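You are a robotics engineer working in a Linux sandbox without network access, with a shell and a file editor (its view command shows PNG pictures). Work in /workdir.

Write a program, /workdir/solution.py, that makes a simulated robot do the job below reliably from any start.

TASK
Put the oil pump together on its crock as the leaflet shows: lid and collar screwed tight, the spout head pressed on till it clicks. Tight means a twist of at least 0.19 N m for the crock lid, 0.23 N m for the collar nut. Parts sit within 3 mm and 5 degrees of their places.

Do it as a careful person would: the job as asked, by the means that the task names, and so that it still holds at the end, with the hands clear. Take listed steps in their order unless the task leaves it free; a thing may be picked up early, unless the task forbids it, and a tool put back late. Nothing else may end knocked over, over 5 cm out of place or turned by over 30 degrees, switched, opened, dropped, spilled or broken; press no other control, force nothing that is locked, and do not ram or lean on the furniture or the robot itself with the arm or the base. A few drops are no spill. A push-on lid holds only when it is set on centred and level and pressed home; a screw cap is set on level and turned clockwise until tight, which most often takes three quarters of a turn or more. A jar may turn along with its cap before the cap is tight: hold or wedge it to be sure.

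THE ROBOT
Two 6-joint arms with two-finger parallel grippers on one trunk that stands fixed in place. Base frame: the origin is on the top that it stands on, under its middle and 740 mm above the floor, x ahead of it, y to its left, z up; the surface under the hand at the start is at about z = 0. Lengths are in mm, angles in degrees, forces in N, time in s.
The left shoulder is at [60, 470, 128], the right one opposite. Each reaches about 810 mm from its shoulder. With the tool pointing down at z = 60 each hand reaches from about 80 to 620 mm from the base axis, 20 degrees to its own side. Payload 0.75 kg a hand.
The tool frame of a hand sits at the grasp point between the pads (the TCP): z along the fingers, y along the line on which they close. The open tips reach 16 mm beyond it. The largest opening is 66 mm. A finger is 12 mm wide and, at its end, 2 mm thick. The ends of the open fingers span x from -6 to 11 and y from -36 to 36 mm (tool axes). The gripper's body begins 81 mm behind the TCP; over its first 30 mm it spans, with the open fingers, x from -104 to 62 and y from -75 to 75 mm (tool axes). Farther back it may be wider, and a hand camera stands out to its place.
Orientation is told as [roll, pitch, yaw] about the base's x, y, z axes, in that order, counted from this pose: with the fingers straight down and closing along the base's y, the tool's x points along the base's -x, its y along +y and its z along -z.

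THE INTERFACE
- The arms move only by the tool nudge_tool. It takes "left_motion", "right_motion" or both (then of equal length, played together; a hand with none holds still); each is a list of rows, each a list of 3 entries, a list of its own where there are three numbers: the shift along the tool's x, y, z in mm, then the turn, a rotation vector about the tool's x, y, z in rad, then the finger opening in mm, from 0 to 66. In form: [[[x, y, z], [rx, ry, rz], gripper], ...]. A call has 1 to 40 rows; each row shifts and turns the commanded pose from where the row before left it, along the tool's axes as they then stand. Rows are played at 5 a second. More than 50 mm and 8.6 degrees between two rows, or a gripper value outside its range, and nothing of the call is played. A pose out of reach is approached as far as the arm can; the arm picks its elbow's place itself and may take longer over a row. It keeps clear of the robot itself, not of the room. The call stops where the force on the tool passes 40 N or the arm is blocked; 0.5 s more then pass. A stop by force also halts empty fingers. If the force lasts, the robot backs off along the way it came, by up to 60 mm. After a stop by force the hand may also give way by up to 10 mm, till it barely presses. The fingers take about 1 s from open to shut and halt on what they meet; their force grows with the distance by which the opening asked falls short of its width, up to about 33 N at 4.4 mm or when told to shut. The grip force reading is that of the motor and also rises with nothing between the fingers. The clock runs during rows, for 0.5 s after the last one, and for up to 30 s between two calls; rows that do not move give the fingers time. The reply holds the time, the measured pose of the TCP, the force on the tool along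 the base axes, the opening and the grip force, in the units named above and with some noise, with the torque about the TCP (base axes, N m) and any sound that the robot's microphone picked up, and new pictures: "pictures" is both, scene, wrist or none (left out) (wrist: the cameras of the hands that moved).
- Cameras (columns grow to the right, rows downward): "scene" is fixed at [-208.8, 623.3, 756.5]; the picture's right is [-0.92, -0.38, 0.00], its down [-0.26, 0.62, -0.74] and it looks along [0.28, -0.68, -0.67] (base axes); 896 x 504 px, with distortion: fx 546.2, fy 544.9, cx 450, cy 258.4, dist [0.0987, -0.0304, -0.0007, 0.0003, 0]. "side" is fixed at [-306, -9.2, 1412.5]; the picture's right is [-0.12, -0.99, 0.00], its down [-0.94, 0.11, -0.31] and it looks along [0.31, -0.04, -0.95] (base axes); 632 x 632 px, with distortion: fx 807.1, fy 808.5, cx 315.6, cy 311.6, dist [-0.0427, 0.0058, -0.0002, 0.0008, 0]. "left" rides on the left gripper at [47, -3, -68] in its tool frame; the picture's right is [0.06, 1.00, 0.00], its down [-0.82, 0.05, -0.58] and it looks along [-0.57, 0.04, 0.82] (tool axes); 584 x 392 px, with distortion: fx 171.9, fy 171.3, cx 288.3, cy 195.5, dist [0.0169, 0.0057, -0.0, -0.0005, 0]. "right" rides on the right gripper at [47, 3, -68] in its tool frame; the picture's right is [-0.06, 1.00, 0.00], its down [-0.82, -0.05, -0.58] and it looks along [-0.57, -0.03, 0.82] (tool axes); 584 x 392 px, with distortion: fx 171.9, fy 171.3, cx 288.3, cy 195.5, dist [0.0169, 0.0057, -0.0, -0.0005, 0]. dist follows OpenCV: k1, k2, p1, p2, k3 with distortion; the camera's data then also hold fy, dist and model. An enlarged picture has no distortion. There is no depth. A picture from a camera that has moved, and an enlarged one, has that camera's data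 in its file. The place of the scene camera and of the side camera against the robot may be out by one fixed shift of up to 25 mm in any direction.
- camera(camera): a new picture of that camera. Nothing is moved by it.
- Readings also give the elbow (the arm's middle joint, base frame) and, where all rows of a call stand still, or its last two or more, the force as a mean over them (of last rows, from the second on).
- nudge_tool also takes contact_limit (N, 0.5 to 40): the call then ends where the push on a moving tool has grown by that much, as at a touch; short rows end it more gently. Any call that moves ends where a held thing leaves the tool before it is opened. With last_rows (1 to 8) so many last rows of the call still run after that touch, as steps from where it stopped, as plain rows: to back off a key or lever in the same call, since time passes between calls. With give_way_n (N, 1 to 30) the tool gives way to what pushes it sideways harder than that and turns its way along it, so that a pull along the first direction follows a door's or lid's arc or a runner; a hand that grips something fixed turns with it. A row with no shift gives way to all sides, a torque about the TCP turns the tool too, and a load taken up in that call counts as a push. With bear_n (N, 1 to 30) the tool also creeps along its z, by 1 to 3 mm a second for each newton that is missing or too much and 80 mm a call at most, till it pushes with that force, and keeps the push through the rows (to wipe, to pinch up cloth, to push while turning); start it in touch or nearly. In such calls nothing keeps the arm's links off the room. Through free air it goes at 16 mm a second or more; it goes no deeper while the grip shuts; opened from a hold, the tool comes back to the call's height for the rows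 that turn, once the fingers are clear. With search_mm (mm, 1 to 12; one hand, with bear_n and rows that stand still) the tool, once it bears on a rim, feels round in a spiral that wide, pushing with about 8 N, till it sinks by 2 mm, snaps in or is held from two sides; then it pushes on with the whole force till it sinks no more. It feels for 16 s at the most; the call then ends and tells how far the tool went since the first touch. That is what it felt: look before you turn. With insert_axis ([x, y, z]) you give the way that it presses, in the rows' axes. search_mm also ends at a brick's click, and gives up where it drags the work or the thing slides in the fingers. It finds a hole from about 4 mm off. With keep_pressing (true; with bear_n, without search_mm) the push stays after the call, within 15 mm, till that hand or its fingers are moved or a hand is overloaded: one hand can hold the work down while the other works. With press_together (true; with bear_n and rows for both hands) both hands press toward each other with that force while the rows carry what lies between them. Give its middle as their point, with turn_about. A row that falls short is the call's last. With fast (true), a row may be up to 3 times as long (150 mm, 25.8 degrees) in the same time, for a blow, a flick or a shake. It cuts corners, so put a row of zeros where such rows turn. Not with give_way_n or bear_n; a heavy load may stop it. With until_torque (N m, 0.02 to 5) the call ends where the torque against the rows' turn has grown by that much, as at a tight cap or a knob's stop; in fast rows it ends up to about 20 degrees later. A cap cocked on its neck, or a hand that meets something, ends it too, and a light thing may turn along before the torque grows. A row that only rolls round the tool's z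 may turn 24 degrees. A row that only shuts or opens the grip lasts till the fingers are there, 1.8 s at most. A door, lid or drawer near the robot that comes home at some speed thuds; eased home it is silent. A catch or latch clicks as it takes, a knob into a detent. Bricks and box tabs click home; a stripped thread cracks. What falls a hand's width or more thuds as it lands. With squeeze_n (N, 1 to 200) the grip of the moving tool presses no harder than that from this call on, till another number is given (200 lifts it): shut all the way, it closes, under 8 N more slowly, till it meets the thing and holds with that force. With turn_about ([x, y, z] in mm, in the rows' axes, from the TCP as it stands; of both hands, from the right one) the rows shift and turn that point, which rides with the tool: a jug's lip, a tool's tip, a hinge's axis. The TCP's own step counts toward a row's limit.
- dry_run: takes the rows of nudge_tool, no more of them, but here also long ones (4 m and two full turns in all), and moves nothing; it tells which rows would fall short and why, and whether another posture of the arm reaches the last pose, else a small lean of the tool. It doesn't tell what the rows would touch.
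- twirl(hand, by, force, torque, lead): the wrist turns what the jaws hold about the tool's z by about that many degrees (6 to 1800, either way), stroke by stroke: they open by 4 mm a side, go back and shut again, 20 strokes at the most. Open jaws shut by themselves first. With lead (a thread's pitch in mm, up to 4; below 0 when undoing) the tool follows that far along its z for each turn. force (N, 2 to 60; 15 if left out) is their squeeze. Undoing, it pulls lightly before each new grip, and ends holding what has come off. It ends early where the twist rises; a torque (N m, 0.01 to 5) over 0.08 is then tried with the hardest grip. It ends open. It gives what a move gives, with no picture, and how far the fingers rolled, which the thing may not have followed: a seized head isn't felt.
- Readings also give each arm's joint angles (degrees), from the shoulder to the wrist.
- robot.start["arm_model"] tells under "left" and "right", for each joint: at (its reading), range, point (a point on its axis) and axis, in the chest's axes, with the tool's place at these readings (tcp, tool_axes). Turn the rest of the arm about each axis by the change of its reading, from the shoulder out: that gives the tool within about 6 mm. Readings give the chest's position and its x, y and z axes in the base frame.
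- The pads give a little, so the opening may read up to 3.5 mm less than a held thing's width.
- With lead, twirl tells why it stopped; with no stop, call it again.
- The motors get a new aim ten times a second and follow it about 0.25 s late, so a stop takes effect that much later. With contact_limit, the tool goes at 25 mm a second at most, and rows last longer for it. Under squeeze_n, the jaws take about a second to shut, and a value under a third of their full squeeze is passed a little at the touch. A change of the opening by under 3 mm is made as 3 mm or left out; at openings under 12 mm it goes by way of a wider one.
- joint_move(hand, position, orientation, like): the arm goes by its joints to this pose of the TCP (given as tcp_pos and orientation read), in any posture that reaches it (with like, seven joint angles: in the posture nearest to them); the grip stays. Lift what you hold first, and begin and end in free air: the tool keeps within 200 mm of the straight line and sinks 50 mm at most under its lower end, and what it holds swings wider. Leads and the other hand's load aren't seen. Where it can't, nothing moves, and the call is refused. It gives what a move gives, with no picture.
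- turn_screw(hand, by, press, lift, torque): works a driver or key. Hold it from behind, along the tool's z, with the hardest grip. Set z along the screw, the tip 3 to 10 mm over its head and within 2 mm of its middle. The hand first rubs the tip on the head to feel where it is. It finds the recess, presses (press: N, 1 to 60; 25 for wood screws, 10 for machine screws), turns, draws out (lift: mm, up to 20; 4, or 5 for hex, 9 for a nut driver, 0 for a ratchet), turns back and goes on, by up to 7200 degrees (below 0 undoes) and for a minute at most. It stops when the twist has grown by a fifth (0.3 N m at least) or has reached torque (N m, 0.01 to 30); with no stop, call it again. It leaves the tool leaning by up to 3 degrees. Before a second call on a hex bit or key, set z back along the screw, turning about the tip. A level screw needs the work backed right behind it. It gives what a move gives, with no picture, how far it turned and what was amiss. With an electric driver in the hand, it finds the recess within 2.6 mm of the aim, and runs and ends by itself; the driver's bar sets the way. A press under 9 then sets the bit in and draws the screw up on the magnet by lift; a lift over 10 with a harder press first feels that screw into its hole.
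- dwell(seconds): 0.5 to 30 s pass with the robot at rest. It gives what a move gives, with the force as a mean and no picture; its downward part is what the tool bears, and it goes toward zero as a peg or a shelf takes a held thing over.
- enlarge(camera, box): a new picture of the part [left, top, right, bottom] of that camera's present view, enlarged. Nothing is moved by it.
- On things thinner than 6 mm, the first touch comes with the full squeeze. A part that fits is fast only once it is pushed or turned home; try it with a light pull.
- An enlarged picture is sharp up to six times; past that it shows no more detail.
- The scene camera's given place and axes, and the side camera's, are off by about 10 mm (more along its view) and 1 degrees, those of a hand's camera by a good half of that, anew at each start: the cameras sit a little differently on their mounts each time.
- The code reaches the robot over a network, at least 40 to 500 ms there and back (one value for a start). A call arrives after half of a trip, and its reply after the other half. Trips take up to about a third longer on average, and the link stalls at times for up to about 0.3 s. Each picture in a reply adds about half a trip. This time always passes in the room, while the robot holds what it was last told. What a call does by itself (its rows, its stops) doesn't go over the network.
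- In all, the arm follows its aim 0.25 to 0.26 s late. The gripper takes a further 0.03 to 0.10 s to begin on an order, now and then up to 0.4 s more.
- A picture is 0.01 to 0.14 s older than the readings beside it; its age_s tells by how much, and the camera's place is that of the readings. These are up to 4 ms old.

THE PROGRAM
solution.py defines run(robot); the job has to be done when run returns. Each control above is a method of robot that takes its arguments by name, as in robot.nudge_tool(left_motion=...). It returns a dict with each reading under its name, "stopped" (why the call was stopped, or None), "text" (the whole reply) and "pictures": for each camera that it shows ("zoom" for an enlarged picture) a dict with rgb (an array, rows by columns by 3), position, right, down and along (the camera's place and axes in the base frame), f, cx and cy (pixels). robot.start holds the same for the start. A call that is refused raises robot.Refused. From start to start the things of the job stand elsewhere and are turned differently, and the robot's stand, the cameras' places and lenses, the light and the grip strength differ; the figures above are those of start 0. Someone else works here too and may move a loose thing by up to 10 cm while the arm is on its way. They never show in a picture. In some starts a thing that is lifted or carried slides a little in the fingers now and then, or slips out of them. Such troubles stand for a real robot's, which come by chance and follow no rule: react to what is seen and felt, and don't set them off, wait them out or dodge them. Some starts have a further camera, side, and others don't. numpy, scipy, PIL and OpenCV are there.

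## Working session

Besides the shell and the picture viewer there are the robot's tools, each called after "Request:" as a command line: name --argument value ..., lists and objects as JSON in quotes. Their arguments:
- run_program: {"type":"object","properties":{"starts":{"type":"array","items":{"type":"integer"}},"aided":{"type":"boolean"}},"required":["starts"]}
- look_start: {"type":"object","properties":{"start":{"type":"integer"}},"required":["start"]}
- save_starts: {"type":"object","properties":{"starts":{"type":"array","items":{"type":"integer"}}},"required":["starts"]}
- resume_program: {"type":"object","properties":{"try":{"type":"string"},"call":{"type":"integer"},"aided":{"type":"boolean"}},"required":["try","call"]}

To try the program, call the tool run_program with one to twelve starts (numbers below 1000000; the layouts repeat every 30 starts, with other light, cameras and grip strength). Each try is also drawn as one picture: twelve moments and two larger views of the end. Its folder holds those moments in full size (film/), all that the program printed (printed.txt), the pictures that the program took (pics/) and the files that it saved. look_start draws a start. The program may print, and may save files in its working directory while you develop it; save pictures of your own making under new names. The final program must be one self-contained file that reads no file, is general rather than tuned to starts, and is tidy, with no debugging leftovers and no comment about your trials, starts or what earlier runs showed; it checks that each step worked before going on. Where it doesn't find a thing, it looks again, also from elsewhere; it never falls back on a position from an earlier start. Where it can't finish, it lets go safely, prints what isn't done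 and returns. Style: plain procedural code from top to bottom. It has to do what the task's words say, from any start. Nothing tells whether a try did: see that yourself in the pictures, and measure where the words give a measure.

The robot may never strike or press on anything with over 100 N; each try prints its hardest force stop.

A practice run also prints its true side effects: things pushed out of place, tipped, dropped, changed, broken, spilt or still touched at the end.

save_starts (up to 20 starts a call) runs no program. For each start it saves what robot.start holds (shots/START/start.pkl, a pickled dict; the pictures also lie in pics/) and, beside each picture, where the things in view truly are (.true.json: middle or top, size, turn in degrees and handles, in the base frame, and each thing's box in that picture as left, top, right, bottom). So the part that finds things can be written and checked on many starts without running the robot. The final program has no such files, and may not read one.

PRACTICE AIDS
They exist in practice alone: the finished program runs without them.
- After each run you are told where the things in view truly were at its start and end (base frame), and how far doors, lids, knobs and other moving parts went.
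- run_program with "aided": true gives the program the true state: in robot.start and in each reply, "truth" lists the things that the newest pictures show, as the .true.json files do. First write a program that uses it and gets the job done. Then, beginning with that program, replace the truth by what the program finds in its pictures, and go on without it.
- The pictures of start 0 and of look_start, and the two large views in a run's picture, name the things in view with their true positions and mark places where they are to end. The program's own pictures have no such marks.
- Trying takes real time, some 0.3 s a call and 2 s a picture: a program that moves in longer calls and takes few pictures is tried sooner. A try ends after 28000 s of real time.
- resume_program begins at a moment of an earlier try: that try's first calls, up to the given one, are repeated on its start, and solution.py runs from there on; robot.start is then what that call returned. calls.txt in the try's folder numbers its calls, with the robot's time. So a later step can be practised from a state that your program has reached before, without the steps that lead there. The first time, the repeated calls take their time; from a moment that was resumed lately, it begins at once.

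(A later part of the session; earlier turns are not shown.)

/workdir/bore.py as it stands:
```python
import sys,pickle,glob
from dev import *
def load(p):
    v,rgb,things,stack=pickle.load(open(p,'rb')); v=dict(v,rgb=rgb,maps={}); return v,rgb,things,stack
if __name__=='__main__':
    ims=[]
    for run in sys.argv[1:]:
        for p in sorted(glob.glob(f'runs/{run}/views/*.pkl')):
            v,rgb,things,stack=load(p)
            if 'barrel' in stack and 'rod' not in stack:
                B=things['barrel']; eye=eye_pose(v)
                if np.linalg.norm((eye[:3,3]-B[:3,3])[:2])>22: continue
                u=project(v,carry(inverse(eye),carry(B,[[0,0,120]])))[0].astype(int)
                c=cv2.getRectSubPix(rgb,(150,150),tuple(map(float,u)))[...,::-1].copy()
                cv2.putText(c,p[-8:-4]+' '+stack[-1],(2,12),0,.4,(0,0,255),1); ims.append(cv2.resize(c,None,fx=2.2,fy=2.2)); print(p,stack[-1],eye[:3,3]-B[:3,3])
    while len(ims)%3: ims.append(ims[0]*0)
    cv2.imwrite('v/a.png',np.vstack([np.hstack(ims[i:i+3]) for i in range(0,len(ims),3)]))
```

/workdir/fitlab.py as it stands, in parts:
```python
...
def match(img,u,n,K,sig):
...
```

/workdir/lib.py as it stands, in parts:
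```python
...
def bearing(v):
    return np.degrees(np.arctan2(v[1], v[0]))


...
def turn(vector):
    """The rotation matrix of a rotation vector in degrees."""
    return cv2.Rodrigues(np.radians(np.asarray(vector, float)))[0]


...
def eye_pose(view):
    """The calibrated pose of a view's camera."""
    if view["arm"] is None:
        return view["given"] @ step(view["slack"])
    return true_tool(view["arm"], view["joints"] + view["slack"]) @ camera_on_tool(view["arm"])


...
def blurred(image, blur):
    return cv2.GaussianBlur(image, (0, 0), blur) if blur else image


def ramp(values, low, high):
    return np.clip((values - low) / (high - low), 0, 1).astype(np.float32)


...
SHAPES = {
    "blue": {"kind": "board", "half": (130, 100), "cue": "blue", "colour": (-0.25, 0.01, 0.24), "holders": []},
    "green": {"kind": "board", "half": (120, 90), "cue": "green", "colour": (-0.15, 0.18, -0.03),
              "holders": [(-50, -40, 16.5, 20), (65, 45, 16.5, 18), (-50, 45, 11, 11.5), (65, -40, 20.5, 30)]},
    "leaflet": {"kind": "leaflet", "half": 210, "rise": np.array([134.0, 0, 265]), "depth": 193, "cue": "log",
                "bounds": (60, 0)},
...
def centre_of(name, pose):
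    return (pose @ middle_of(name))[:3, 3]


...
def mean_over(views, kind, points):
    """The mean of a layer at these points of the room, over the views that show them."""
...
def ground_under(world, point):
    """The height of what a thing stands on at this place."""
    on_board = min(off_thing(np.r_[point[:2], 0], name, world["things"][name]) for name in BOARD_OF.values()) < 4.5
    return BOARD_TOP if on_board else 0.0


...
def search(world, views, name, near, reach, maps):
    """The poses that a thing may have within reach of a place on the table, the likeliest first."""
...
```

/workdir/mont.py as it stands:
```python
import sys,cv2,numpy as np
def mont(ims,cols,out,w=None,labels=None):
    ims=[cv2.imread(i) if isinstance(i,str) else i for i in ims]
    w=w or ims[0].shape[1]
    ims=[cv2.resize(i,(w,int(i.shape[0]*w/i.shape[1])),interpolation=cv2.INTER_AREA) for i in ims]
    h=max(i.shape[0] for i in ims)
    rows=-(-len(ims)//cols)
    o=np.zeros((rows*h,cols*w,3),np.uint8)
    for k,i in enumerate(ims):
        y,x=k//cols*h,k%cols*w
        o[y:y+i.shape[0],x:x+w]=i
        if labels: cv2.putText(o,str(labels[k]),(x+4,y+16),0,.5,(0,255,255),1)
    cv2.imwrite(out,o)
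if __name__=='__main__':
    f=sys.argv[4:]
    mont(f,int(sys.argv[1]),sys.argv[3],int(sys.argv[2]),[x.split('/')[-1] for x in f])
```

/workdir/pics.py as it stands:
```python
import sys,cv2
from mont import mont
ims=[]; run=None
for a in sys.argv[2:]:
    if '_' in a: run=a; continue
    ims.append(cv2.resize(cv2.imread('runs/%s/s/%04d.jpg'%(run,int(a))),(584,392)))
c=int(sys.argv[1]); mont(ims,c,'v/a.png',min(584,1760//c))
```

View /workdir/runs/033_start14/film.png

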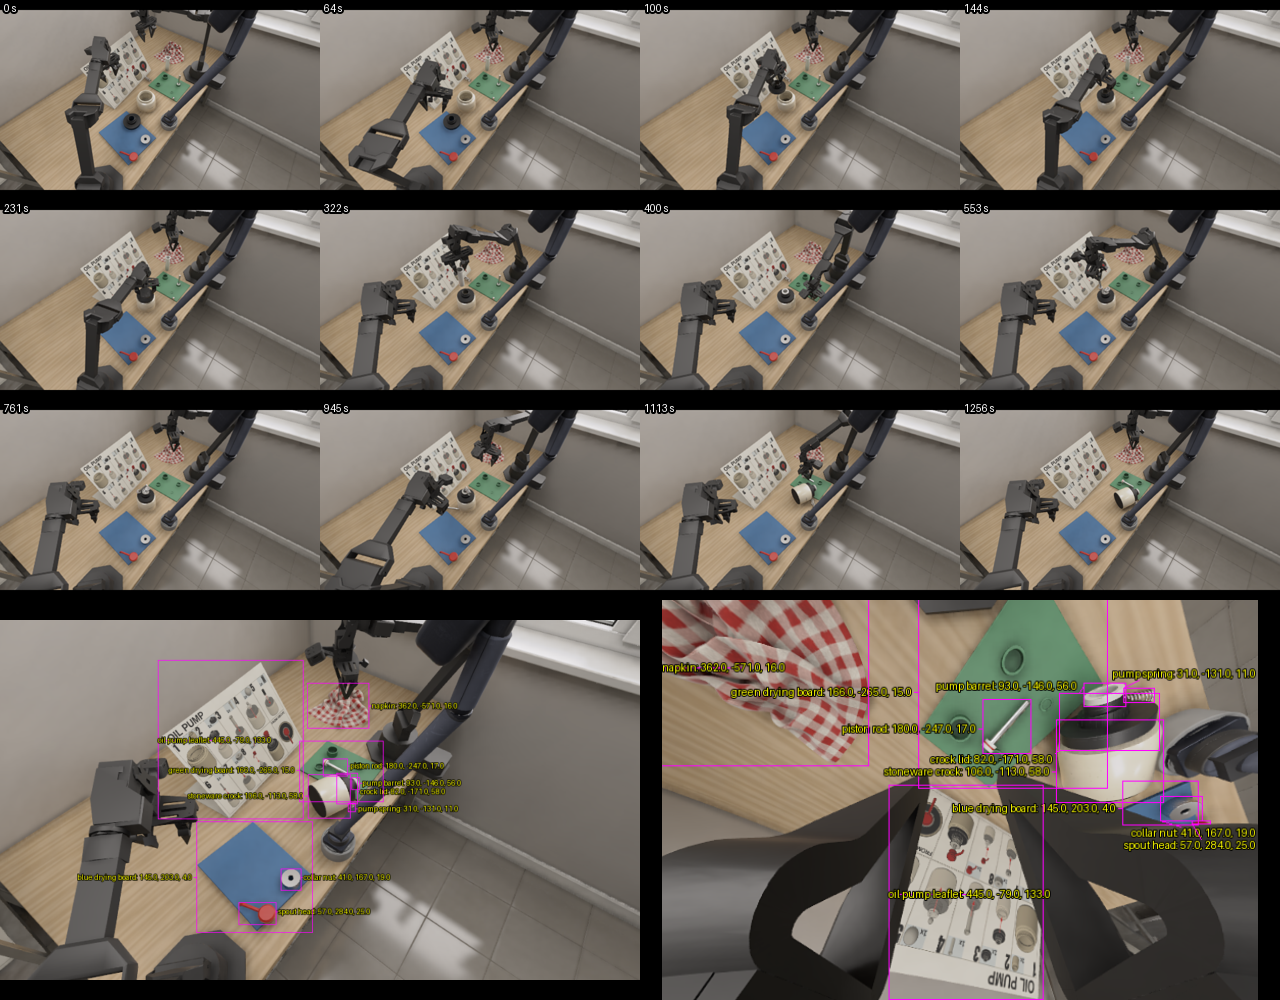

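```bash
cd /workdir && for r in 0 2 12; do echo "#### $r"; n=$(grep -n "EXC" runs/033_start$r/trace.txt | head -1 | cut -d: -f1); sed -n "$((n-32)),$((n+8))p" runs/033_start$r/trace.txt | cut -c1-210; done
```

```text
#### 0
[369]   truth rod [186.0, -21.0, 152.0] yaw -136.0 tilt 0 [104.0, 199.0] {}
[369]   truth rod [186.0, -21.0, 152.0] yaw -136.0 tilt 0 [104.0, 199.0] {}
[369]   truth crock [185.0, -22.0, 54.0] yaw -105.0 tilt 0 [0.0, 108.0] {}
[369] KEPT w_collar_369
[369] ===== collar
[372]   fit crock+lid+barrel+rod [ 0.   0.1  0.  -2.7  1.7 -1. ] 0.70 at [190.  -24.  105.3]
[374]   fit collar [-0.  -0.  -0.  -0.6 -2.1  0.1] 0.92 at [ 28.1 149.    6.2]
[374]   (fit) collar [-0.  -0.9 -0.   0.2  0.4  2.8] 0.85
[374]   score collar 1 1.07 [ 28.4 149.4   9. ] tilt 13 sunk -3.3
[374]   (fit) collar [-0.  -0.9 -0.  -0.5 -1.6  2.9] 0.85
[374]   score collar 1 1.07 [ 28.4 149.4   9. ] tilt 13 sunk -3.3
[374]   (fit) collar [-0.  -0.  -0.  -0.5 -2.1  0.1] 0.63
[374]   (fit) collar [ 0.2 -0.5  0.   0.1  0.4  2.7] 0.56
[374]   score collar 1 0.90 [ 23.6 149.4  30.9] tilt 168 sunk -3.5
[374]   (fit) collar [-14.6  18.8  -3.1  -1.4  -0.5  12.7] 0.51
[374]   score collar 1 0.81 [ 26.4 153.4  40.6] tilt 164 sunk -4.0
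[375] plan collar left price 7.1 straight depth 8 lean 0 tilt 13 13 66.0 [105.6   8.  122.  -18.4  54.1 -35.6] 1.3s
[377]   fit collar [ 0.   0.   0.  -1.7 -0.5  0. ] 0.94 at [ 26.7 148.9   9. ]
[377]   (fit) collar [ 0.8  0.7  0.2 -0.1  0.1 -0. ] 0.86
[377]   score collar 1 1.07 [ 26.5 149.1   8.9] tilt 12 sunk -3.3
[377]   (fit) collar [ 0.8  0.7  0.2 -1.8 -0.4 -0. ] 0.86
[377]   score collar 1 1.07 [ 26.5 149.1   8.9] tilt 12 sunk -3.3
[377]   (fit) collar [-0.   0.  -0.  -1.7 -0.6 -0. ] 0.64
[377]   (fit) collar [ 1.   1.2  0.2 -0.1  0.1 -0.1] 0.55
[377]   score collar 1 0.89 [ 21.9 148.8  30.9] tilt 168 sunk -3.0
[377]   (fit) collar [-11.1  25.9  -2.7  -3.3  -0.6   2. ] 0.45
[377]   score collar 1 0.74 [ 25.2 151.   32.7] tilt 163 sunk 2.7
[379]   settle 2 [  2.5  -0.4 -19.8] -> [ 0.3  0.1 -0.1  0.5 -1.  -0.1]
[385]   glide True 68->37 now 36.5 lag [ 1.2  0.1  0.2  0.4  0.4 -0.6] lat 1.4 Fz [4, 5, 5, 4, 3, 3]
[388]   glide True 37->29 now 29.3 lag [-0.7  0.6 -0.1] lat 0.5 Fz [3, 4, 4]
[388]   settle 0 [0.4 0.2 0.1] -> [ 0.1 -0.1  0.1  0.4  0.2  0.1]
[389]   grip 0 -> 0.0 25.9
[389]   EXC Mishap('the fingers did not close on the collar')
[389]   truth collar [-18.0, 104.0, 11.0] yaw 83.0 tilt 0 [0.0, 23.0] {}
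[389]   truth crock [185.0, -22.0, 54.0] yaw -105.0 tilt 0 [0.0, 108.0] {}
[390]   grip 16.0 -> 15.9 0.1
[391]   lift_off 35 from 27.5 by 26.8
[391] KEPT w_collar_391
[391] ===== collar
[393]   fit collar [ 0.   0.   0.  -7.7 -1.3 -0. ] 0.30 at [ 18.8 147.8   8.9]
[393]   (fit) collar [ 3.  10.2  0.8 -1.6 -0.5 -5.8] 0.18
#### 2
[440]   (fit) collar [ 1.1  2.7 -0.6 -0.4 -1.  -2.6] 0.13
[440]   score collar 1 0.13 [214.2  69.1   1. ] tilt 14 sunk 5.0
[440]   fit collar [ 0.  -0.   0.   1.4  1.2  0. ] 0.29 at [215.1  76.9  25.3]
[440]   (fit) collar [ 2.6 -3.4  1.1  0.3  0.7  1.6] 0.14
[440]   score collar 1 0.14 [214.6  77.   27. ] tilt 166 sunk 1.1
[440]   (fit) collar [-1.9  5.8 -1.7  0.   0.9  1.9] 0.14
[440]   score collar 1 0.14 [214.9  76.9  27.2] tilt 163 sunk 1.7
[446]   score collar 3 0.69 [ 21.6 163.2  10.6] tilt 30 sunk 3.9
[446]   score collar 3 0.25 [313.3 180.4   3.5] tilt 43 sunk 13.6
[446]   score collar 3 0.49 [156.4 119.1  20.7] tilt 91 sunk 13.0
[446]   score collar 3 0.46 [102.2 120.1  23.9] tilt 93 sunk 10.5
[448]   fit collar [-0.  -0.   0.  -7.6  0.8 -0. ] 0.62 at [ 14.  164.   10.6]
[448]   (fit) collar [ -9.5 -17.6   4.5   2.4  -2.3  -4.8] 0.59
[448]   score collar 1 0.81 [ 19.7 159.6   4.7] tilt 14 sunk 4.7
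[448]   fit collar [ -6.7 -24.5   2.   -4.2  -1.   -5. ] 0.73 at [ 21.9 160.8   4.2]
[448]   score collar 1 0.95 [ 21.9 160.8   4.2] tilt 6 sunk 6.0
[448]   (fit) collar [-0.  -0.   0.  -1.1 -1.6 -0. ] 0.63
[448]   (fit) collar [-2.6 -0.1  1.4  0.   0.1 -0.5] 0.44
[448]   score collar 1 0.73 [ 31.6 161.   29.7] tilt 151 sunk 2.9
[448]   (fit) collar [-14.7 -20.8   6.9  -2.1   0.6   5.8] 0.52
[448]   score collar 1 0.82 [ 26.7 165.6  37.1] tilt 165 sunk -1.0
[449] plan collar left price 6.8 straight depth 8 lean 0 tilt 6 13 66.0 [ 93.2   2.6 129.6   6.1  45.5  80.2] 1.2s
[451]   fit collar [ 0.  -0.   0.   1.4  1.7  0.1] 0.75 at [ 23.3 162.5   4.3]
[451]   fit collar [  0.8 -16.2   0.9   1.7   0.2   1.7] 0.86 at [ 28.2 162.9   6.1]
[451]   score collar 1 1.15 [ 28.2 162.9   6.1] tilt 12 sunk 0.4
[451]   fit collar [  3.  -17.6   0.8   3.1   2.3   2.8] 0.88 at [ 28.4 163.8   7.2]
[451]   score collar 1 1.15 [ 28.4 163.8   7.2] tilt 13 sunk -1.5
[451]   (fit) collar [-0.  -0.   0.   2.5  1.7  0.1] 0.62
[451]   (fit) collar [-2.8 -6.4  0.6 -0.7  0.1  3.2] 0.58
[451]   score collar 1 0.87 [ 24.3 164.5  29.9] tilt 174 sunk 1.8
[451]   (fit) collar [ -7.4 -17.5   1.7   3.4   1.2   2.4] 0.57
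[451]   score collar 1 0.91 [ 23.8 164.8  28.5] tilt 163 sunk 1.0
[451]   EXC Mishap('the collar has moved')
[451]   truth collar [23.0, 164.0, 16.0] yaw -150.0 tilt 13 [-2.0, 35.0] {}
[451]   truth crock [187.0, -21.0, 54.0] yaw -91.0 tilt 0 [0.0, 108.0] {}
[452]   grip 66 -> 65.9 0.0
[453]   lift_off 35 from 84.8 by 24.8
[453] KEPT w_collar_453
[453] ===== collar
[455]   fit collar [ 0.  -0.   0.   0.1 -1.5  0. ] 0.90 at [ 28.4 161.3   6.1]
[455]   (fit) collar [ 2.9 -1.7  0.7  0.2  0.5  0.5] 0.84
#### 12
[169]   (fit) barrel [-0.   0.   0.   0.2  0.1  0.2] 0.47
[169]   (fit) barrel [-0.3  2.7 -0.4 -4.6 -0.1  2.6] 0.39
[169]   score barrel 1 0.67 [ -71.6 -333.6   21.3] tilt 93 sunk 4.9
[169]   (fit) barrel [-0.3  2.8 -0.4 -4.4 -0.1  2.7] 0.39
[169]   score barrel 1 0.67 [ -71.7 -333.6   21.3] tilt 93 sunk 5.0
[171]   settle 2 [ -0.2  -3.7 -17.5] -> [ 0.2 -0.1  0.1 -0.5  0.2 -1.6]
[177]   glide True 63->36 now 36.4 lag [-0.8  1.1 -0.5  0.1  0.2  0.1] lat 0.8 Fz [1, 5, 4, 5, 5, 5]
[180]   glide True 36->29 now 29.1 lag [-0.2 -0.1  0.2] lat 0.6 Fz [4, 4, 5]
[180]   settle 0 [ 0.3  0.1 -0.2] -> [ 0.1 -0.   0.1  0.3  0.1 -0.2]
[181]   grip 0 -> 30.0 20.6
[185]   glide True 29->53 now 52.6 lag [ 0.4  0.9 -0.2  0.2] lat 1.9 Fz [-7, -8, -9, -8]
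[187]   settle 1 [-5.3 -2.8  6.7] -> [ 0.   0.1 -0.5 -0.4  1.1  2.5]
[188]   fit barrel [-0.   0.3  0.5 -0.4  0.1  0.5] 0.60 at [223.8 -29.3 159.6]
[188]   fit crock+lid [ 0.   0.  -0.  -1.5 -0.2  0.8] 0.71 at [192.5 -21.2  98.1]
[188]   fit lid [-0. -0.  0.  0. -0.  0.] 0.63 at [192.4 -21.2  98.1]
[192]   settle 4 [33.   8.4  9.2] -> [ 0.   0.2  0.4  0.2  0.1 -0.4]
[193]   fit barrel [-0.   0.  -0.1 -0.  -0.  -0.2] 0.61 at [190.9 -20.5 149.8]
[193]   fit lid [-0.   0.   0.  -0.1  0.2  0.7] 0.65 at [192.6 -21.4  98.7]
[193]   settle 0 [-0.1  0.1 -1. ] -> [-0.   0.2  0.5 -0.1  0.1 -1. ]
[199]   glide True 152->137 now 132.3 lag [ 1.3  0.3 -0.2  0.4  0.8 -4.5] lat 1.2 Fz [-1, 4, 2, 3, 3, -2]
[215]   glide True 137->61 now 61.3 lag [ 1.   3.1 -3.   0.  -0.3  0.6 -1.1  2.7  1.4 -0.  -0.2 -0.8 -1.6 -1.4  2.   0.2] lat 0.9 Fz [-5, 4, 2, 1, 4, 4, 3, 3, 5, 5, 3, 2, 3, 3, 1, 3]
[216]   grip 55.2 -> 55.0 0.0
[221]   glide True 157->187 now 185.2 lag [ 3.1  3.5 -0.4 -1.5  2. ] lat 0.9 Fz [-5, -4, -5, -5, -5]
[223]   fit crock+lid [ 0.  -0.   0.   1.4  0.8 -1.7] 0.58 at [194.  -20.9  97.1]
[223]   fit crock+lid+barrel [ 0.  -0.   0.   1.4  0.7 -1.6] 0.71 at [193.9 -20.6  30.5]
[223]   (fit) barrel [ 0.  -0.   0.   1.4  0.7 -1.7] 0.62
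[223]   fit barrel [-3.5  1.3  0.  -1.8 -4.6  4.1] 0.38 at [195.8 -16.1  34.6]
[223]   (fit) barrel [-3.4  1.3 -0.  -1.7 -4.4  0.1] 0.38
[223]   (fit) barrel [-3.6  1.6 -0.  -0.5 -0.6 15.9] 0.31
[223]   (fit) barrel [-0.1 -0.  -0.   0.2 -0.1 -1.1] 0.17
[223]   on_stack barrel False [ 0.1 -0.1  0.  -1.1 -0.3 30.8]
[223]   truth barrel [187.0, -20.0, 88.0] yaw 108.0 tilt 0 [28.0, 148.0] {}
[223]   EXC Mishap('the barrel did not stay where it was put')
[223]   truth barrel [187.0, -20.0, 88.0] yaw 108.0 tilt 0 [28.0, 148.0] {}
[223]   truth crock [187.0, -20.0, 54.0] yaw -90.0 tilt 0 [0.0, 108.0] {}
[223] KEPT w_barrel_223
[223] ===== barrel
[225]   fit crock+lid [ 0.  -0.   0.  -0.1 -0.  -0. ] 0.59 at [194.  -21.1  97.2]
[225]   fit crock+lid+barrel [ 0.  -0.   0.  -0.1 -0.   0.1] 0.72 at [193.9 -20.9  30.6]
[225]   (fit) barrel [ 0.  -0.   0.  -0.1 -0.1 -0.1] 0.64
[225]   fit barrel [0.  0.1 0.  0.  0.5 1.2] 0.57 at [193.9 -21.4  31.9]
```

```bash
cd /workdir && cat t15.py; grep -h "screw\|truth crock\|bear" runs/033_start0/trace.txt | head -60 | cut -c1-200
```

```text
# offline confirm on saved views
from bore import *
import re
only=sys.argv[1].split(',')
for run in sys.argv[2:]:
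    seen=set(); hyp={}
    for l in open(f'runs/{run}/trace.txt'):
        m=re.match(r'\[(\d+)\]   score (\w+) 1 ([-\d.]+) \[(.*)\] tilt (\d+)',l)
        if not m or m[1] in seen or m[2] not in only: continue
        seen.add(m[1]); n=m[2]
        if len(seen)>9: break
        v,rgb,things,stack=load(f'runs/{run}/views/{int(m[1]):04d}.pkl'); w={'things':things,'stack':stack}
        if n not in things: continue
        t=time.time(); F=close_fits(w,v,n,things[n]); s,p=max(F,key=lambda f:f[0]-abs(sunk(w,n,f[1]))/100)
        print(run,m[1],n,'was',m[3],m[4],m[5],'| now %.2f'%s,p[:3,3],'tilt %.0f sunk %.1f'%(angle(p[:3,2],UP),sunk(w,n,p)),np.round([f[0] for f in F],2).tolist(),'%.1fs'%(time.time()-t))
[105]   screw 156.0 did 155.4 twist 0.05 [190.6 -22.  138.2] F [-3.  10.9  7.8]
[106]   screw 156.0 did 156.5 twist 0.06 [190.6 -21.6 136.1] F [-2.7 10.4  3.7]
[107]   bear 1 [190.6 -21.6 136.1] [-4.2 12.1  2.1] False
[120]   screw 156.0 did 155.2 twist 0.05 [195.7 -22.2 135.2] F [-1.6  9.3  6.2]
[121]   screw 156.0 did 155.9 twist 0.06 [197.9 -25.2 132.5] F [0.9 5.5 3.8]
[122]   bear 1 [197.9 -25.2 132.5] [0.6 4.8 3.8] False
[133]   screw 156.0 did 113.8 twist -0.06 [191.1 -24.3 131.6] F [ 2.2 -9.3  3.9]
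[134]   screw 4.0 did 2.1 twist 0.28 [191.3 -24.9 131.6] F [ 1.5 -9.4 15.6]
[135]   screw 1.5 did 1.8 twist 0.22 [191.3 -24.7 131.8] F [-0.9 -4.7 18.5]
[136]   screw 2.0 did 1.2 twist 0.27 [191.  -24.9 131.8] F [-1.  -1.6 15.7]
[137]   screw 1.5 did 1.6 twist 0.27 [190.6 -25.5 131.6] F [-1.7 -1.7 22.3]
[138]   screw 1.5 did 1.7 twist 0.24 [190.6 -25.5 131.6] F [-1.6 -5.3 21. ]
[139]   screw 156.0 did 8.4 twist -0.07 [190.4 -26.1 131.6] F [ 2.9 -6.2  3. ]
[140]   screw 4.0 did 0.9 twist 0.42 [190.2 -26.  131.6] F [ 0.7 -6.2 16.4]
[141]   bear 1 [190.2 -26.  131.6] [-2.4  4.3  6. ] False
[145]   truth crock [185.0, -22.0, 54.0] yaw -105.0 tilt 0 [0.0, 108.0] {}
[211]   truth crock [185.0, -22.0, 54.0] yaw -105.0 tilt 0 [0.0, 108.0] {}
[257]   truth crock [185.0, -22.0, 54.0] yaw -105.0 tilt 0 [0.0, 108.0] {}
[313]   truth crock [185.0, -22.0, 54.0] yaw -105.0 tilt 0 [0.0, 108.0] {}
[369]   truth crock [185.0, -22.0, 54.0] yaw -105.0 tilt 0 [0.0, 108.0] {}
[389]   truth crock [185.0, -22.0, 54.0] yaw -105.0 tilt 0 [0.0, 108.0] {}
[486]   screw 156.0 did 155.3 twist 0.13 [188.2 -23.2 159.1] F [ 0.7 -6.8 13.4]
[487]   screw 156.0 did 156.3 twist 0.07 [188.9 -23.8 156.1] F [-2.3  8.5  7.9]
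[488]   bear 1 [188.9 -23.8 156.1] [-2.4  7.   8.8] False
[497]   screw 156.0 did 155.5 twist 0.10 [188.7 -24.3 158.7] F [ 0.2 -1.4 11.2]
[498]   screw 156.0 did 156.1 twist 0.08 [188.2 -23.1 156.3] F [-0.8  2.4  8.9]
[499]   bear 1 [188.2 -23.1 156.3] [-1.   0.4  9.5] False
[509]   screw 156.0 did 155.4 twist 0.06 [188.8 -24.  154.6] F [ 1.  -4.1 16.6]
[510]   screw 156.0 did 146.3 twist -0.25 [190.2 -25.4 152.1] F [  2.2 -10.7   6.9]
[511]   screw 4.0 did 0.7 twist 0.27 [190.3 -25.5 151.9] F [ 0.4 -5.7 14. ]
[512]   screw 1.5 did 1.5 twist 0.29 [190.7 -25.7 151.6] F [ 0.1 -3.6 17.3]
[513]   screw 1.5 did 1.4 twist 0.32 [190.9 -26.  151.4] F [-0.2 -2.4 16.9]
[514]   screw 1.5 did 1.3 twist 0.32 [191.1 -26.2 150.9] F [-0.2 -2.3 18.5]
[515]   screw 1.5 did 1.8 twist 0.34 [191.4 -26.5 150.6] F [-0.7 -0.2 18.9]
[516]   screw 1.5 did 1.4 twist 0.35 [191.7 -26.8 149.6] F [-1.2 -0.8 19.4]
[517]   screw 1.5 did 1.4 twist 0.28 [191.8 -27.  148.5] F [ 0.7 -0.9 19.4]
[518]   bear 1 [191.9 -27.1 148.6] [-0.1 -0.6  9.3] False
[531]   screw 156.0 did 2.3 twist -0.32 [189.2 -23.4 153.2] F [  3.5 -12.1   6.7]
[532]   screw 4.0 did 1.2 twist 0.10 [189.2 -23.7 152.9] F [ 1.4 -6.6 15.7]
[533]   screw 3.9 did 2.4 twist 0.37 [189.2 -24.  152.6] F [ 0.6 -5.6 16.9]
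[534]   screw 1.5 did 1.3 twist 0.37 [189.2 -24.1 152.6] F [-2.  -1.1 16.8]
[535]   screw 1.5 did 1.4 twist 0.37 [189.  -24.  152.3] F [ 0.9 -5.4 20.3]
[536]   screw 1.5 did 1.4 twist 0.38 [189.  -24.  152.2] F [-1.9  0.  17.6]
[537]   bear 1 [189.1 -24.1 152.2] [-2.6  6.5  6.7] False
[541]   truth crock [185.0, -23.0, 54.0] yaw -106.0 tilt 0 [0.0, 108.0] {}
[587]   bear 8 [192.9 -20.2 218.3] [ 1.4 -7.4 11.4] False
[588]   bear 11 [192.7 -20.2 218.1] [ 0.7 -4.5 15.6] False
[589]   bear 14 [192.3 -20.1 218.1] [-0.7 -1.3 17.6] False
[590]   bear 17 [192.1 -20.1 217.9] [-0.2 -5.  22.5] False
[591]   bear 20 [192.  -20.7 217.8] [ 0.2 -2.1 24.4] False
[592]   bear 23 [192.  -20.8 217.7] [ 1.  -4.  27.8] False
[593]   bear 26 [191.8 -21.  217.4] [ 0.2 -3.4 31.3] False
[594]   bear 1 [192.9 -20.3 217.6] [-3.8  6.   7.1] False
[617]   bear 8 [190.7 -25.2 220.4] [-0.9  5.2  7.2] False
[618]   bear 11 [190.4 -24.5 215.9] [-2.1 11.7  9.4] True
[619]   bear 1 [190.6 -25.  215.9] [-2.5 14.2  6. ] True
[623]   truth crock [186.0, -23.0, 54.0] yaw -106.0 tilt 0 [0.0, 108.0] {}
```

```bash
cd /workdir && cat > t17.py <<'E'
import re,glob,numpy as np,collections
np.set_printoptions(suppress=True,linewidth=220,precision=1,legacy='1.25')
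rows=[]
for f in sorted(glob.glob('runs/03[123]_*/trace.txt')):
    part=None
    for l in open(f):
        m=re.search(r'===== (\w+)',l)
        if m: part=m[1]
        m=re.match(r'\[(\d+)\]   glide (\w+) (\d+)->(\d+) now ([\d.]+) lag \[(.*)\] lat ([\d.]+) Fz \[(.*)\]',l)
        if m and int(m[4])<int(m[3]):
            lag=np.array(m[6].split(),float); F=np.array(m[8].split(','),float)[:len(lag)]
            rows.append((f[5:-10],int(m[1]),part,m[2],int(m[3]),int(m[4]),lag,float(m[7]),F))
print(len(rows))
for r in rows:
    if r[8].max()>8 or r[7]>2.6 or r[3]=='False': print(*r)
print(collections.Counter(int(r[8].max()) for r in rows))
E
python t17.py | cut -c1-230
```

```text
470
031_start5 648 spout True 35 25 [-0.4 -0.4  0.7  0.4  0.3  1.6] 0.9 [ 5.  3.  4.  4.  5. 12.]
031_start5 668 spout True 69 47 [ 7.3  9.7 12.3 14.4 17.4 19.8] 3.8 [ 1. -1.  1.  0.  0.  0.]
031_start5 735 spout True 208 193 [-0.7 -0.1 -2.   2.2 -4.  -0.8] 0.7 [ -9.  -8. -10. -10.  10.   9.]
032_start1 96 lid True 116 101 [0.8 1.8 0.  2.6 1.2 2.5] 1.4 [-5.  4.  1.  3.  0. 12.]
032_start1 98 lid False 101 99 [4.5] 0.7 [14.]
032_start1 133 lid True 142 136 [-0.5 -1.4] 0.9 [4. 9.]
032_start1 476 collar False 173 135 [ 4.1 -2.2 -0.4  0.5 -0.5 -1.4  1.5 -2.5  0.4  2.3  4.3  1.9  4.7] 1.3 [ 4.  3.  0.  2.  3.  1.  4.  3. -4.  0.  3. 12. 14.]
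032_start1 573 spout True 206 191 [ 1.7 -1.7  1.   2.6  2.3  1.1] 1.6 [ 6.  6. -6.  5.  6. 11.]
032_start16 83 lid True 117 102 [ 2.9  5.   0.1 -1.8  0.7  3.1] 1.6 [ 0.  5.  3.  5.  5. 14.]
032_start16 85 lid False 102 100 [5.] 0.5 [17.]
032_start16 439 collar False 174 137 [-0.5  0.3  0.   0.8 -0.6  2.3 -0.6  0.9 -1.8  1.1  1.7  1.7  4.4] 1.8 [ 4.  5.  5.  5.  4.  1.  5.  4.  5.  2.  1.  6. 11.]
032_start16 545 spout True 210 195 [ 1.2 -2.4  0.2 -0.5  1.8  3.5] 0.8 [0. 7. 4. 8. 9. 0.]
032_start17 78 lid True 116 101 [-0.  -0.5  2.3  1.4  0.4  2.8] 1.1 [ 3.  3.  1.  2.  6. 10.]
032_start17 80 lid False 101 99 [4.6] 1.3 [13.]
032_start17 193 barrel True 19 9 [-0.6  0.5  1.6  1.7  2. ] 2.5 [ 3.  0.  3.  7. 14.]
032_start17 241 barrel False 150 135 [ 1.4  0.3 -0.2  2.2  4.6  7.3] 1.4 [ 5.  3.  6.  4.  9. -1.]
032_start17 260 barrel False 150 135 [ 0.4  1.7 -0.6  1.9  4.3  7. ] 1.1 [ 0.  5.  6.  3. 12. -2.]
032_start17 281 barrel False 150 135 [0.9 1.7 0.9 1.7 4.1 6.7] 1.8 [ 4.  4.  3.  6. 13. -2.]
032_start17 299 barrel False 150 135 [-0.1  1.   1.8  2.   4.   6.7] 3.1 [ 3.  4.  2.  8. 10.  0.]
032_start17 317 barrel False 150 135 [-0.1  0.4  0.7  1.6  4.1  7.3] 1.5 [ 4.  5.  2.  3.  8. -4.]
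032_start17 336 barrel False 150 135 [ 1.4 -1.1 -0.4  1.8  4.1  6.8] 1.4 [4. 4. 3. 5. 9. 1.]
032_start17 357 barrel True 32 22 [-0.1 -0.   0.1 -0.2  0.8  2.4] 2.1 [ 4.  3.  1.  3.  9. 15.]
032_start4 81 lid True 115 100 [1.4 0.4 0.  2.  2.2 3.4] 1.7 [ 3.  2. -2.  4.  4. 10.]
032_start4 83 lid False 100 98 [5.3] 0.5 [12.]
032_start4 188 barrel True 149 134 [-0.6  0.4  0.6 -0.7  1.2 -1.7] 2.2 [9. 9. 7. 8. 7. 8.]
032_start7 80 lid True 116 101 [-0.3  2.   2.2  2.5  1.4  2.8] 0.9 [ 3.  5.  5.  2.  4. 10.]
032_start7 82 lid False 101 99 [4.9] 0.3 [14.]
032_start7 194 barrel True 150 135 [ 0.2  0.2 -0.8  0.6  1.  -0.8] 1.3 [10.  9.  9.  9.  7.  8.]
032_start7 455 collar False 174 137 [-2.1  0.8  0.9 -0.4  2.7  1.1  0.1  1.1 -1.   1.3 -1.3  1.8  4. ] 1.5 [ 5.  0.  6.  4.  2.  5.  4.  3.  3.  3.  5.  6. 14.]
032_start7 566 spout False 209 194 [1.2 0.3 0.5 0.  2.5 3.6] 1.5 [ 0.  0.  9.  9.  7. 11.]
032_start7 584 spout True 209 194 [ 1.1  1.5  0.9 -0.5  0.8  2.7] 1.3 [ 6.  4. -1. 10. 12. 12.]
032_start7 585 spout True 194 191 [2.1] 0.7 [12.]
032_start8 82 lid True 117 102 [ 0.5  0.1 -0.1  1.  -0.   2.4] 0.9 [ 1.  0.  2.  2.  5. 10.]
032_start8 84 lid False 102 100 [4.2] 0.6 [12.]
032_start8 187 barrel True 149 134 [ 0.5  0.3 -0.2  1.  -0.7 -0. ] 0.9 [ 9.  9. 10.  8.  7.  8.]
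032_start8 399 collar True 62 31 [ 1.7 -0.2  0.3  1.3  0.9  0.3] 3.1 [0. 0. 1. 5. 5. 3.]
032_start8 592 spout True 209 194 [ 0.2  0.2  1.9 -0.5  1.5  3.3] 1.2 [ 8.  8.  7.  7.  8. 10.]
033_start0 83 lid False 102 100 [4.4] 0.2 [10.]
033_start0 184 barrel True 150 135 [0.4 0.2 0.2 0.2 0.1 0.2] 0.8 [10. 11. 10. 10. 10.  8.]
033_start0 585 spout True 208 193 [-0.4 -0.1  0.8  1.7  0.6  2.4] 2.7 [4. 4. 5. 4. 5. 7.]
033_start0 586 spout True 193 189 [3.3] 2.6 [12.]
033_start0 612 spout True 252 222 [ 4.1 -6.1 -0.2 -2.4  0.9  1.2  0.3  0.4  1.1 -0.2  0.8] 0.9 [6. 7. 4. 8. 5. 9. 9. 9. 9. 8. 7.]
033_start10 84 lid True 117 102 [2.5 1.9 1.9 0.8 0.7 3.2] 0.7 [ 2.  2.  3.  3.  6. 12.]
033_start10 86 lid False 102 100 [4.9] 0.7 [16.]
033_start10 196 barrel True 149 134 [ 0.4  0.4 -0.3  2.1 -0.5 -1. ] 1.4 [9. 7. 8. 7. 9. 7.]
033_start10 542 spout True 209 194 [ 3.5  1.8 -2.4 -0.4  2.   3.6] 1.2 [0. 4. 7. 8. 9. 6.]
033_start10 543 spout True 194 192 [1.5] 0.4 [9.]
033_start11 80 lid True 117 102 [ 0.3  2.3 -1.3  0.7  0.2  2.6] 0.6 [3. 2. 4. 3. 5. 9.]
033_start11 82 lid False 102 100 [4.6] 0.3 [12.]
033_start11 452 collar False 175 138 [ 1.8  0.6 -0.1  0.2  0.8 -0.4  1.7  0.3  1.6  1.7  1.3  1.6  4.1] 1.0 [ 5.  5.  3.  4.  4. -4.  3.  4.  4.  3.  4.  5. 13.]
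033_start11 596 spout True 210 195 [1.3 0.6 2.3 2.1 0.2 1.9] 1.7 [-10.   0.   3.   7.   4.  10.]
033_start11 597 spout True 195 192 [1.6] 0.4 [15.]
033_start12 85 lid True 117 102 [-0.2 -1.1  1.8  1.1  3.6  2.7] 1.6 [ 2. -5. -2.  7.  5. 10.]
033_start12 87 lid False 102 100 [4.7] 0.4 [11.]
033_start12 549 spout True 209 194 [-0.7 -4.6  4.3 -0.6  1.5  3.2] 1.4 [-4.  7.  4.  3.  3. 10.]
033_start12 550 spout True 194 191 [2.2] 0.1 [12.]
033_start14 84 lid True 116 101 [-0.3  2.   1.7 -1.6  0.9  3.4] 0.8 [ 4.  1.  4.  1.  5. 11.]
033_start14 86 lid False 101 99 [5.1] 0.2 [10.]
033_start14 318 spring True 142 115 [ 0.7  5.1  4.5  4.5  0.8 -1.5] 7.5 [ 5.  8. 14. 15. 16. 16.]
033_start14 701 rod False 20 10 [0.4 0.4 0.9 2.5 4.3] 1.2 [ 5.  5.  7.  9. 14.]
033_start14 744 rod True 26 16 [ 0.7 -0.1 -0.9  1.2  2. ] 1.5 [ 3.  2.  3. 11. 19.]
033_start14 765 rod True 67 37 [ 2.5 -0.2  0.9  0.1 -1.4  1.7] 1.3 [ 5.  4.  4.  5.  3. 10.]
033_start14 769 rod False 37 29 [3.  3.2 5.1] 5.2 [20. 31. -1.]
033_start18 94 lid True 117 102 [ 2.6  3.5 -0.3  1.6  0.5  2.9] 1.7 [-4.  3.  3.  3.  6. 13.]
033_start18 96 lid False 102 100 [4.7] 0.2 [16.]
033_start18 460 collar False 174 137 [-0.1  1.6 -3.6  1.3  2.2 -0.6  1.5 -0.1 -1.7  1.2 -1.1  1.8  4.3] 1.4 [ 4.  4.  4.  4.  4.  4.  2.  3.  2.  3.  2.  4. 11.]
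033_start18 559 spout True 209 194 [-3.3 -1.3 -1.4  0.3  1.6  3.9] 1.1 [ 8.  8.  8.  9.  4. -6.]
033_start18 560 spout True 194 191 [5.6] 0.2 [13.]
033_start2 136 lid True 115 100 [-1.1  0.9  2.7  1.3  3.2  2.8] 1.5 [ 2. -2.  0.  3.  3. 15.]
033_start2 138 lid False 100 98 [4.7] 0.7 [18.]
033_start2 241 barrel True 149 134 [ 1.1 -6.2 -4.9 -0.7  0.3  0.2] 1.3 [5. 0. 0. 8. 9. 8.]
033_start2 624 spout True 192 190 [1.9] 0.1 [10.]
033_start9 79 lid True 117 102 [-0.1  0.6 -1.2  0.2  1.9  3.2] 1.0 [1. 1. 2. 0. 1. 9.]
033_start9 81 lid False 102 100 [5.1] 0.2 [11.]
033_start9 442 collar False 174 137 [ 1.9  0.8 -2.1 -0.2  2.2 -2.1 -1.4  1.4 -0.3  1.5 -1.1  1.7  4.3] 1.4 [ 4.  4.  3.  4.  1.  3.  3.  2.  2.  3.  1.  5. 11.]
033_start9 550 spout True 210 195 [ 0.4  1.8 -3.5 -0.9  1.5  3. ] 0.8 [-9.  2.  9.  1.  3. 11.]
033_start9 551 spout True 195 191 [2.3] 0.5 [10.]
Counter({5: 156, 4: 98, 6: 48, 3: 32, 7: 26, 8: 21, 10: 17, 9: 13, 12: 11, 11: 10, 2: 8, 14: 7, 13: 5, 1: 3, 15: 3, -1: 3, 16: 3, 0: 2, 17: 1, 19: 1, 31: 1, 18: 1})
```

```bash
cd /workdir && grep -H "coil" runs/03[23]_*/trace.txt | awk '$3=="coil" && $4>0.5' | cut -c1-140; for f in runs/033_*/trace.txt; do echo $f; grep -B14 "on_stack" $f | grep -E "fit\)? (lid|barrel|rod|collar|spout) |on_stack" | awk '{ if ($2=="on_stack") {printf "%s:%s(%s) ", $3,$4,best; best=0} else {for(i=1;i<=NF;i++) if ($i ~ /^0\.[0-9][0-9]$/ && $i>best) best=$i} } END {print ""}'; done
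```

```text
runs/033_start0/trace.txt
lid:True(0.71) lid:True(0.75) barrel:True(0.74) ball:True(0.85) spring:True(0.85) rod:True(0.78) collar:True(0.80) collar:True(0.82) spout:True(0.79) spout:True(0.78) 
runs/033_start10/trace.txt
lid:True(0.73) lid:True(0.74) barrel:True(0.71) ball:True(0.85) spring:True(0.84) rod:True(0.68) collar:True(0.81) collar:True(0.80) spout:True(0.80) 
runs/033_start11/trace.txt
lid:True(0.75) lid:True(0.76) barrel:True(0.71) ball:True(0.84) spring:True(0.84) rod:True(0.75) collar:True(0.78) collar:True(0.81) spout:True(0.78) 
runs/033_start12/trace.txt
lid:True(0.76) lid:True(0.79) barrel:False(0.65) barrel:True(0.64) ball:True(0.78) spring:True(0.79) rod:True(0.70) collar:True(0.85) collar:True(0.81) spout:True(0.85) 
runs/033_start14/trace.txt
lid:True(0.73) lid:True(0.74) barrel:True(0.72) ball:True(0.84) spring:True(0.85) rod:True(0.68) rod:False(0.67) 
runs/033_start18/trace.txt
lid:True(0.66) lid:True(0.77) barrel:True(0.72) ball:True(0.79) spring:True(0.79) rod:True(0.70) collar:True(0.81) collar:True(0.77) spout:True(0.80) 
runs/033_start2/trace.txt
lid:True(0.75) lid:True(0.81) barrel:True(0.71) ball:True(0.80) spring:True(0.80) rod:True(0.69) collar:True(0.83) collar:True(0.82) spout:True(0.83) 
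runs/033_start9/trace.txt
lid:True(0.73) lid:True(0.73) barrel:True(0.73) ball:True(0.85) spring:True(0.85) rod:True(0.74) collar:True(0.77) collar:True(0.81) spout:True(0.78) 
```

```bash
cd /workdir && grep -H " coil " runs/03[23]_*/trace.txt | cut -c1-140; cat > t18.py <<'E'
import re,glob
for f in sorted(glob.glob('runs/03[23]_*/trace.txt')):
    L=open(f).read().split('\n'); out=[]
    for i,l in enumerate(L):
        m=re.match(r'\[(\d+)\]   on_stack (\w+) (\w+)',l)
        if m and m[2] not in('ball','spring'):
            s=[float(re.search(r'\] (0\.\d\d)',x[8:])[1]) for x in L[max(i-6,0):i] if re.match(r'\[%s\]\s+\(?fit\)? %s '%(m[1],m[2]),x)][-4:]
            out.append('%s%s:%s'%(m[2],'' if m[3]=='True' else '!',max(s) if s else '-'))
    print(f[5:-10],*out)
E
python t18.py
```

```text
runs/033_start0/trace.txt:[259]   coil 0.43 [ 284.6 -184.6   19.5] tilt 90 yaw -49
runs/033_start0/trace.txt:[262]   coil 0.51 [ 283.3 -186.5   19.5] tilt 90 yaw -136
runs/033_start10/trace.txt:[271]   coil 0.34 [ 141.9 -170.7   18.7] tilt 73 yaw -123
runs/033_start10/trace.txt:[274]   coil 0.62 [ 141.1 -169.8   18.7] tilt 73 yaw -103
runs/033_start11/trace.txt:[277]   coil 0.35 [ 149.4 -191.2   19.5] tilt 90 yaw -96
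runs/033_start11/trace.txt:[280]   coil 0.56 [ 151.6 -190.3   19.5] tilt 90 yaw -103
runs/033_start12/trace.txt:[274]   coil 0.36 [ 243.9 -198.1   19.5] tilt 90 yaw -151
runs/033_start12/trace.txt:[277]   coil 0.60 [ 243.2 -196.8   19.5] tilt 90 yaw 49
runs/033_start14/trace.txt:[271]   coil 1.03 [ 331.2 -202.2   11.5] tilt 90 yaw -5
runs/033_start14/trace.txt:[274]   coil 0.75 [ 341.  -204.1   11.5] tilt 90 yaw -6
runs/033_start18/trace.txt:[279]   coil 0.47 [ 186.9 -192.2   19.5] tilt 90 yaw -40
runs/033_start18/trace.txt:[282]   coil 0.55 [ 186.5 -192.4   19.5] tilt 90 yaw -116
runs/033_start2/trace.txt:[314]   coil 0.35 [ 238.1 -188.7   19.5] tilt 90 yaw 43
runs/033_start2/trace.txt:[317]   coil 0.70 [ 237.1 -189.    19.5] tilt 90 yaw 64
runs/033_start9/trace.txt:[263]   coil 1.05 [  12.6 -202.7   11.5] tilt 90 yaw 7
runs/033_start9/trace.txt:[266]   coil 0.77 [  27.3 -201.    17.5] tilt 73 yaw 7
runs/033_start9/trace.txt:[267]   coil 0.77 [  29.2 -200.8   17.5] tilt 73 yaw 8
runs/033_start9/trace.txt:[271]   coil 1.05 [  11.8 -203.1   11.5] tilt 90 yaw 7
runs/033_start9/trace.txt:[272]   coil 1.05 [  11.9 -203.1   11.5] tilt 90 yaw 7
runs/033_start9/trace.txt:[275]   coil 0.82 [   5.8 -204.5   11.5] tilt 90 yaw 8
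032_start0
032_start1 lid:0.63 lid:0.63 barrel:0.64 rod:0.64 collar:0.72 collar:0.78 spout:0.8
032_start10
032_start12
032_start14
032_start16 lid:0.69 lid:0.68 barrel:0.71 rod:0.67 collar:0.78 collar:0.81 spout:0.78
032_start17 lid:0.69 lid:0.7 barrel:0.63
032_start2
032_start4 lid:0.64 lid:0.64 barrel:0.67
032_start7 lid:0.64 lid:0.66 barrel:0.61 rod:0.66 collar:0.82 collar:0.82 spout:0.81
032_start8 lid:0.64 lid:0.65 barrel:0.68 rod:0.69 collar:0.78 collar:0.81 spout:0.8
032_start9
033_start0 lid:0.66 lid:0.65 barrel:0.71 rod:0.72 collar:0.8 collar:0.82 spout:0.79 spout:0.78
033_start10 lid:0.67 lid:0.66 barrel:0.61 rod:0.59 collar:0.79 collar:0.8 spout:0.8
033_start11 lid:0.68 lid:0.67 barrel:0.68 rod:0.64 collar:0.78 collar:0.81 spout:0.78
033_start12 lid:0.69 lid:0.69 barrel!:0.38 barrel:0.57 rod:0.67 collar:0.82 collar:0.81 spout:0.85
033_start14 lid:0.64 lid:0.65 barrel:0.67 rod:0.46 rod!:0.39
033_start18 lid:0.66 lid:0.67 barrel:0.53 rod:0.7 collar:0.81 collar:0.77 spout:0.8
033_start2 lid:0.71 lid:0.7 barrel:0.58 rod:0.64 collar:0.83 collar:0.82 spout:0.83
033_start9 lid:0.65 lid:0.64 barrel:0.67 rod:0.67 collar:0.77 collar:0.81 spout:0.78
```

```bash
cd /workdir && cat > t19.py <<'E'
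from bore import *
import lib
def fit_coil(world, view, pose, h):
    near, steps, radius = centre_of("spring", pose), np.arange(-60, 60.1, 0.5), SHAPES["spring"]["bounds"][0]
    grid = np.stack(np.broadcast_arrays(near[0] + steps[None], near[1] + steps[:, None], ground_under(world, near) + h), -1)
    coil = mean_over([view], "log", grid)[..., 2].astype(np.float32); raw=coil
    for operation, size in ((cv2.MORPH_TOPHAT, 7), (cv2.MORPH_CLOSE, 11), (cv2.MORPH_OPEN, 15)):
        coil = cv2.morphologyEx(coil, operation, cv2.getStructuringElement(cv2.MORPH_ELLIPSE, (size, size)))
    coil = ramp(coil, 0.1, 0.3)
    weights = 1e-9 + coil * (np.linalg.norm(grid - grid.reshape(-1, 3)[blurred(coil, 20).argmax()], axis=-1) < 42)
    centre = np.average(grid.reshape(-1, 3), 0, weights.ravel())
    axis = np.linalg.eigh(np.cov(grid.reshape(-1, 3).T, aweights=weights.ravel()))[1][:, -1]
    yaw = bearing(axis) + 180 * (axis @ pose[:3, 2] < 0)
    beyond = (np.abs(((grid - centre) @ turn([0, 0, yaw]))[..., :2]) - [26, 8]).max(-1)
    return 0.12 + coil[beyond < 0].mean() - coil[abs(beyond - 5) < 5].mean(), centre, yaw, np.hstack([np.clip((raw-3)/2.6,0,1),coil])
ims=[]
for run,n in [('033_start14',271),('033_start14',274),('033_start9',263),('033_start9',266),('033_start9',271),('033_start9',275)]:
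    v,rgb,things,stack=load(f'runs/{run}/views/{n:04d}.pkl'); w={'things':things}
    print(run,n,'eye-spring',eye_pose(v)[:3,3]-centre_of('spring',things['spring']))
    for h in (11.5,16,19,22):
        s,c,y,im=fit_coil(w,v,things['spring'],h); print('   ',h,'%.2f'%s,c,'%.0f'%y)
        if h==19: ims.append(np.dstack([im*255]*3).astype(np.uint8))
mont(ims,3,'v/a.png',482)
E
python t19.py
```

```text
033_start14 271 eye-spring [-34.1 -30.3 258.7]
    11.5 1.03 [ 331.2 -202.2   11.5] 355
    16 1.03 [ 330.5 -202.7   16. ] 355
    19 1.03 [ 330. -203.   19.] 355
    22 1.03 [ 329.7 -203.3   22. ] 355
033_start14 274 eye-spring [-122.9    9.9   98.1]
    11.5 0.75 [ 341.  -204.1   11.5] 354
    16 0.80 [ 334.1 -203.5   16. ] 354
    19 0.83 [ 329.  -203.1   19. ] 354
    22 0.87 [ 324.7 -202.7   22. ] 354
033_start9 263 eye-spring [  4.1 -42.8 257.7]
    11.5 1.05 [  12.6 -202.7   11.5] 7
    16 1.03 [  12.9 -203.5   16. ] 7
    19 1.02 [  12.9 -203.9   19. ] 7
    22 1.01 [  13.  -204.4   22. ] 7
033_start9 266 eye-spring [-139.9  -12.1   73.8]
    11.5 0.77 [  27.3 -201.    11.5] 7
    16 0.82 [  15.  -202.2   16. ] 7
    19 0.86 [   8.  -202.8   19. ] 7
    22 0.89 [   1.4 -203.4   22. ] 7
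033_start9 271 eye-spring [  3.2 -44.1 257.3]
    11.5 1.05 [  11.8 -203.1   11.5] 7
    16 1.03 [  12.2 -203.8   16. ] 7
    19 1.02 [  12.5 -204.2   19. ] 7
    22 1.01 [  12.5 -204.7   22. ] 7
033_start9 275 eye-spring [119.4  12.6  96. ]
    11.5 0.82 [   5.8 -204.5   11.5] 8
    16 0.89 [  11.3 -203.8   16. ] 8
    19 0.93 [  15.3 -203.4   19. ] 8
    22 0.97 [  19.3 -203.    22. ] 8
```

View /workdir/v/a.png

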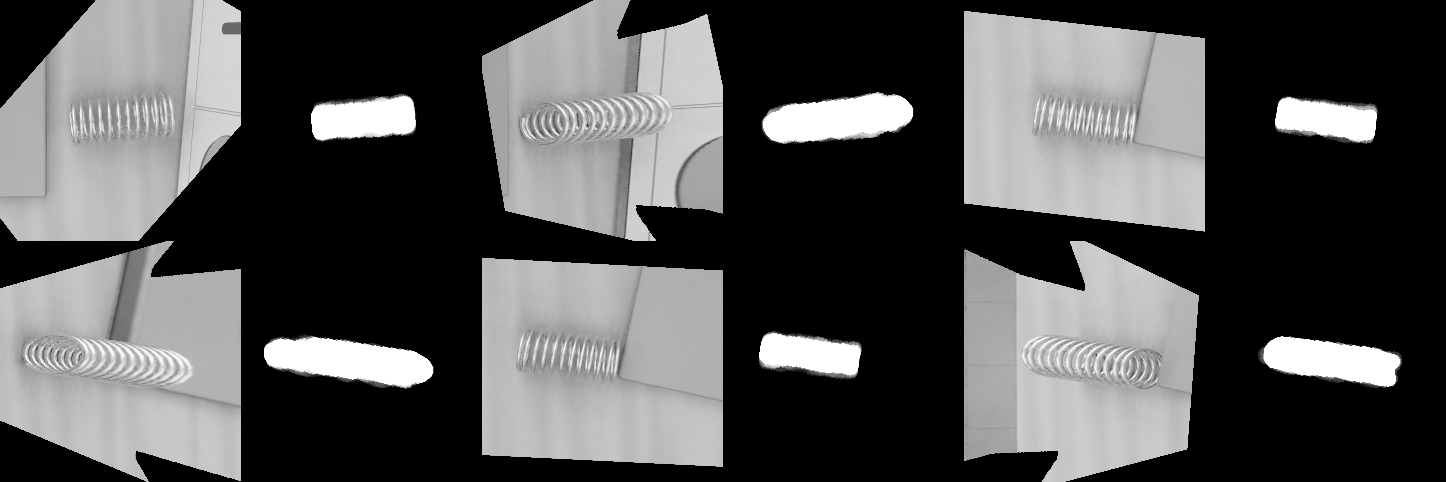

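```bash
cd /workdir && python pics.py 3 033_start14 295 300 306 329 326 363
```

```text
(no output)
```

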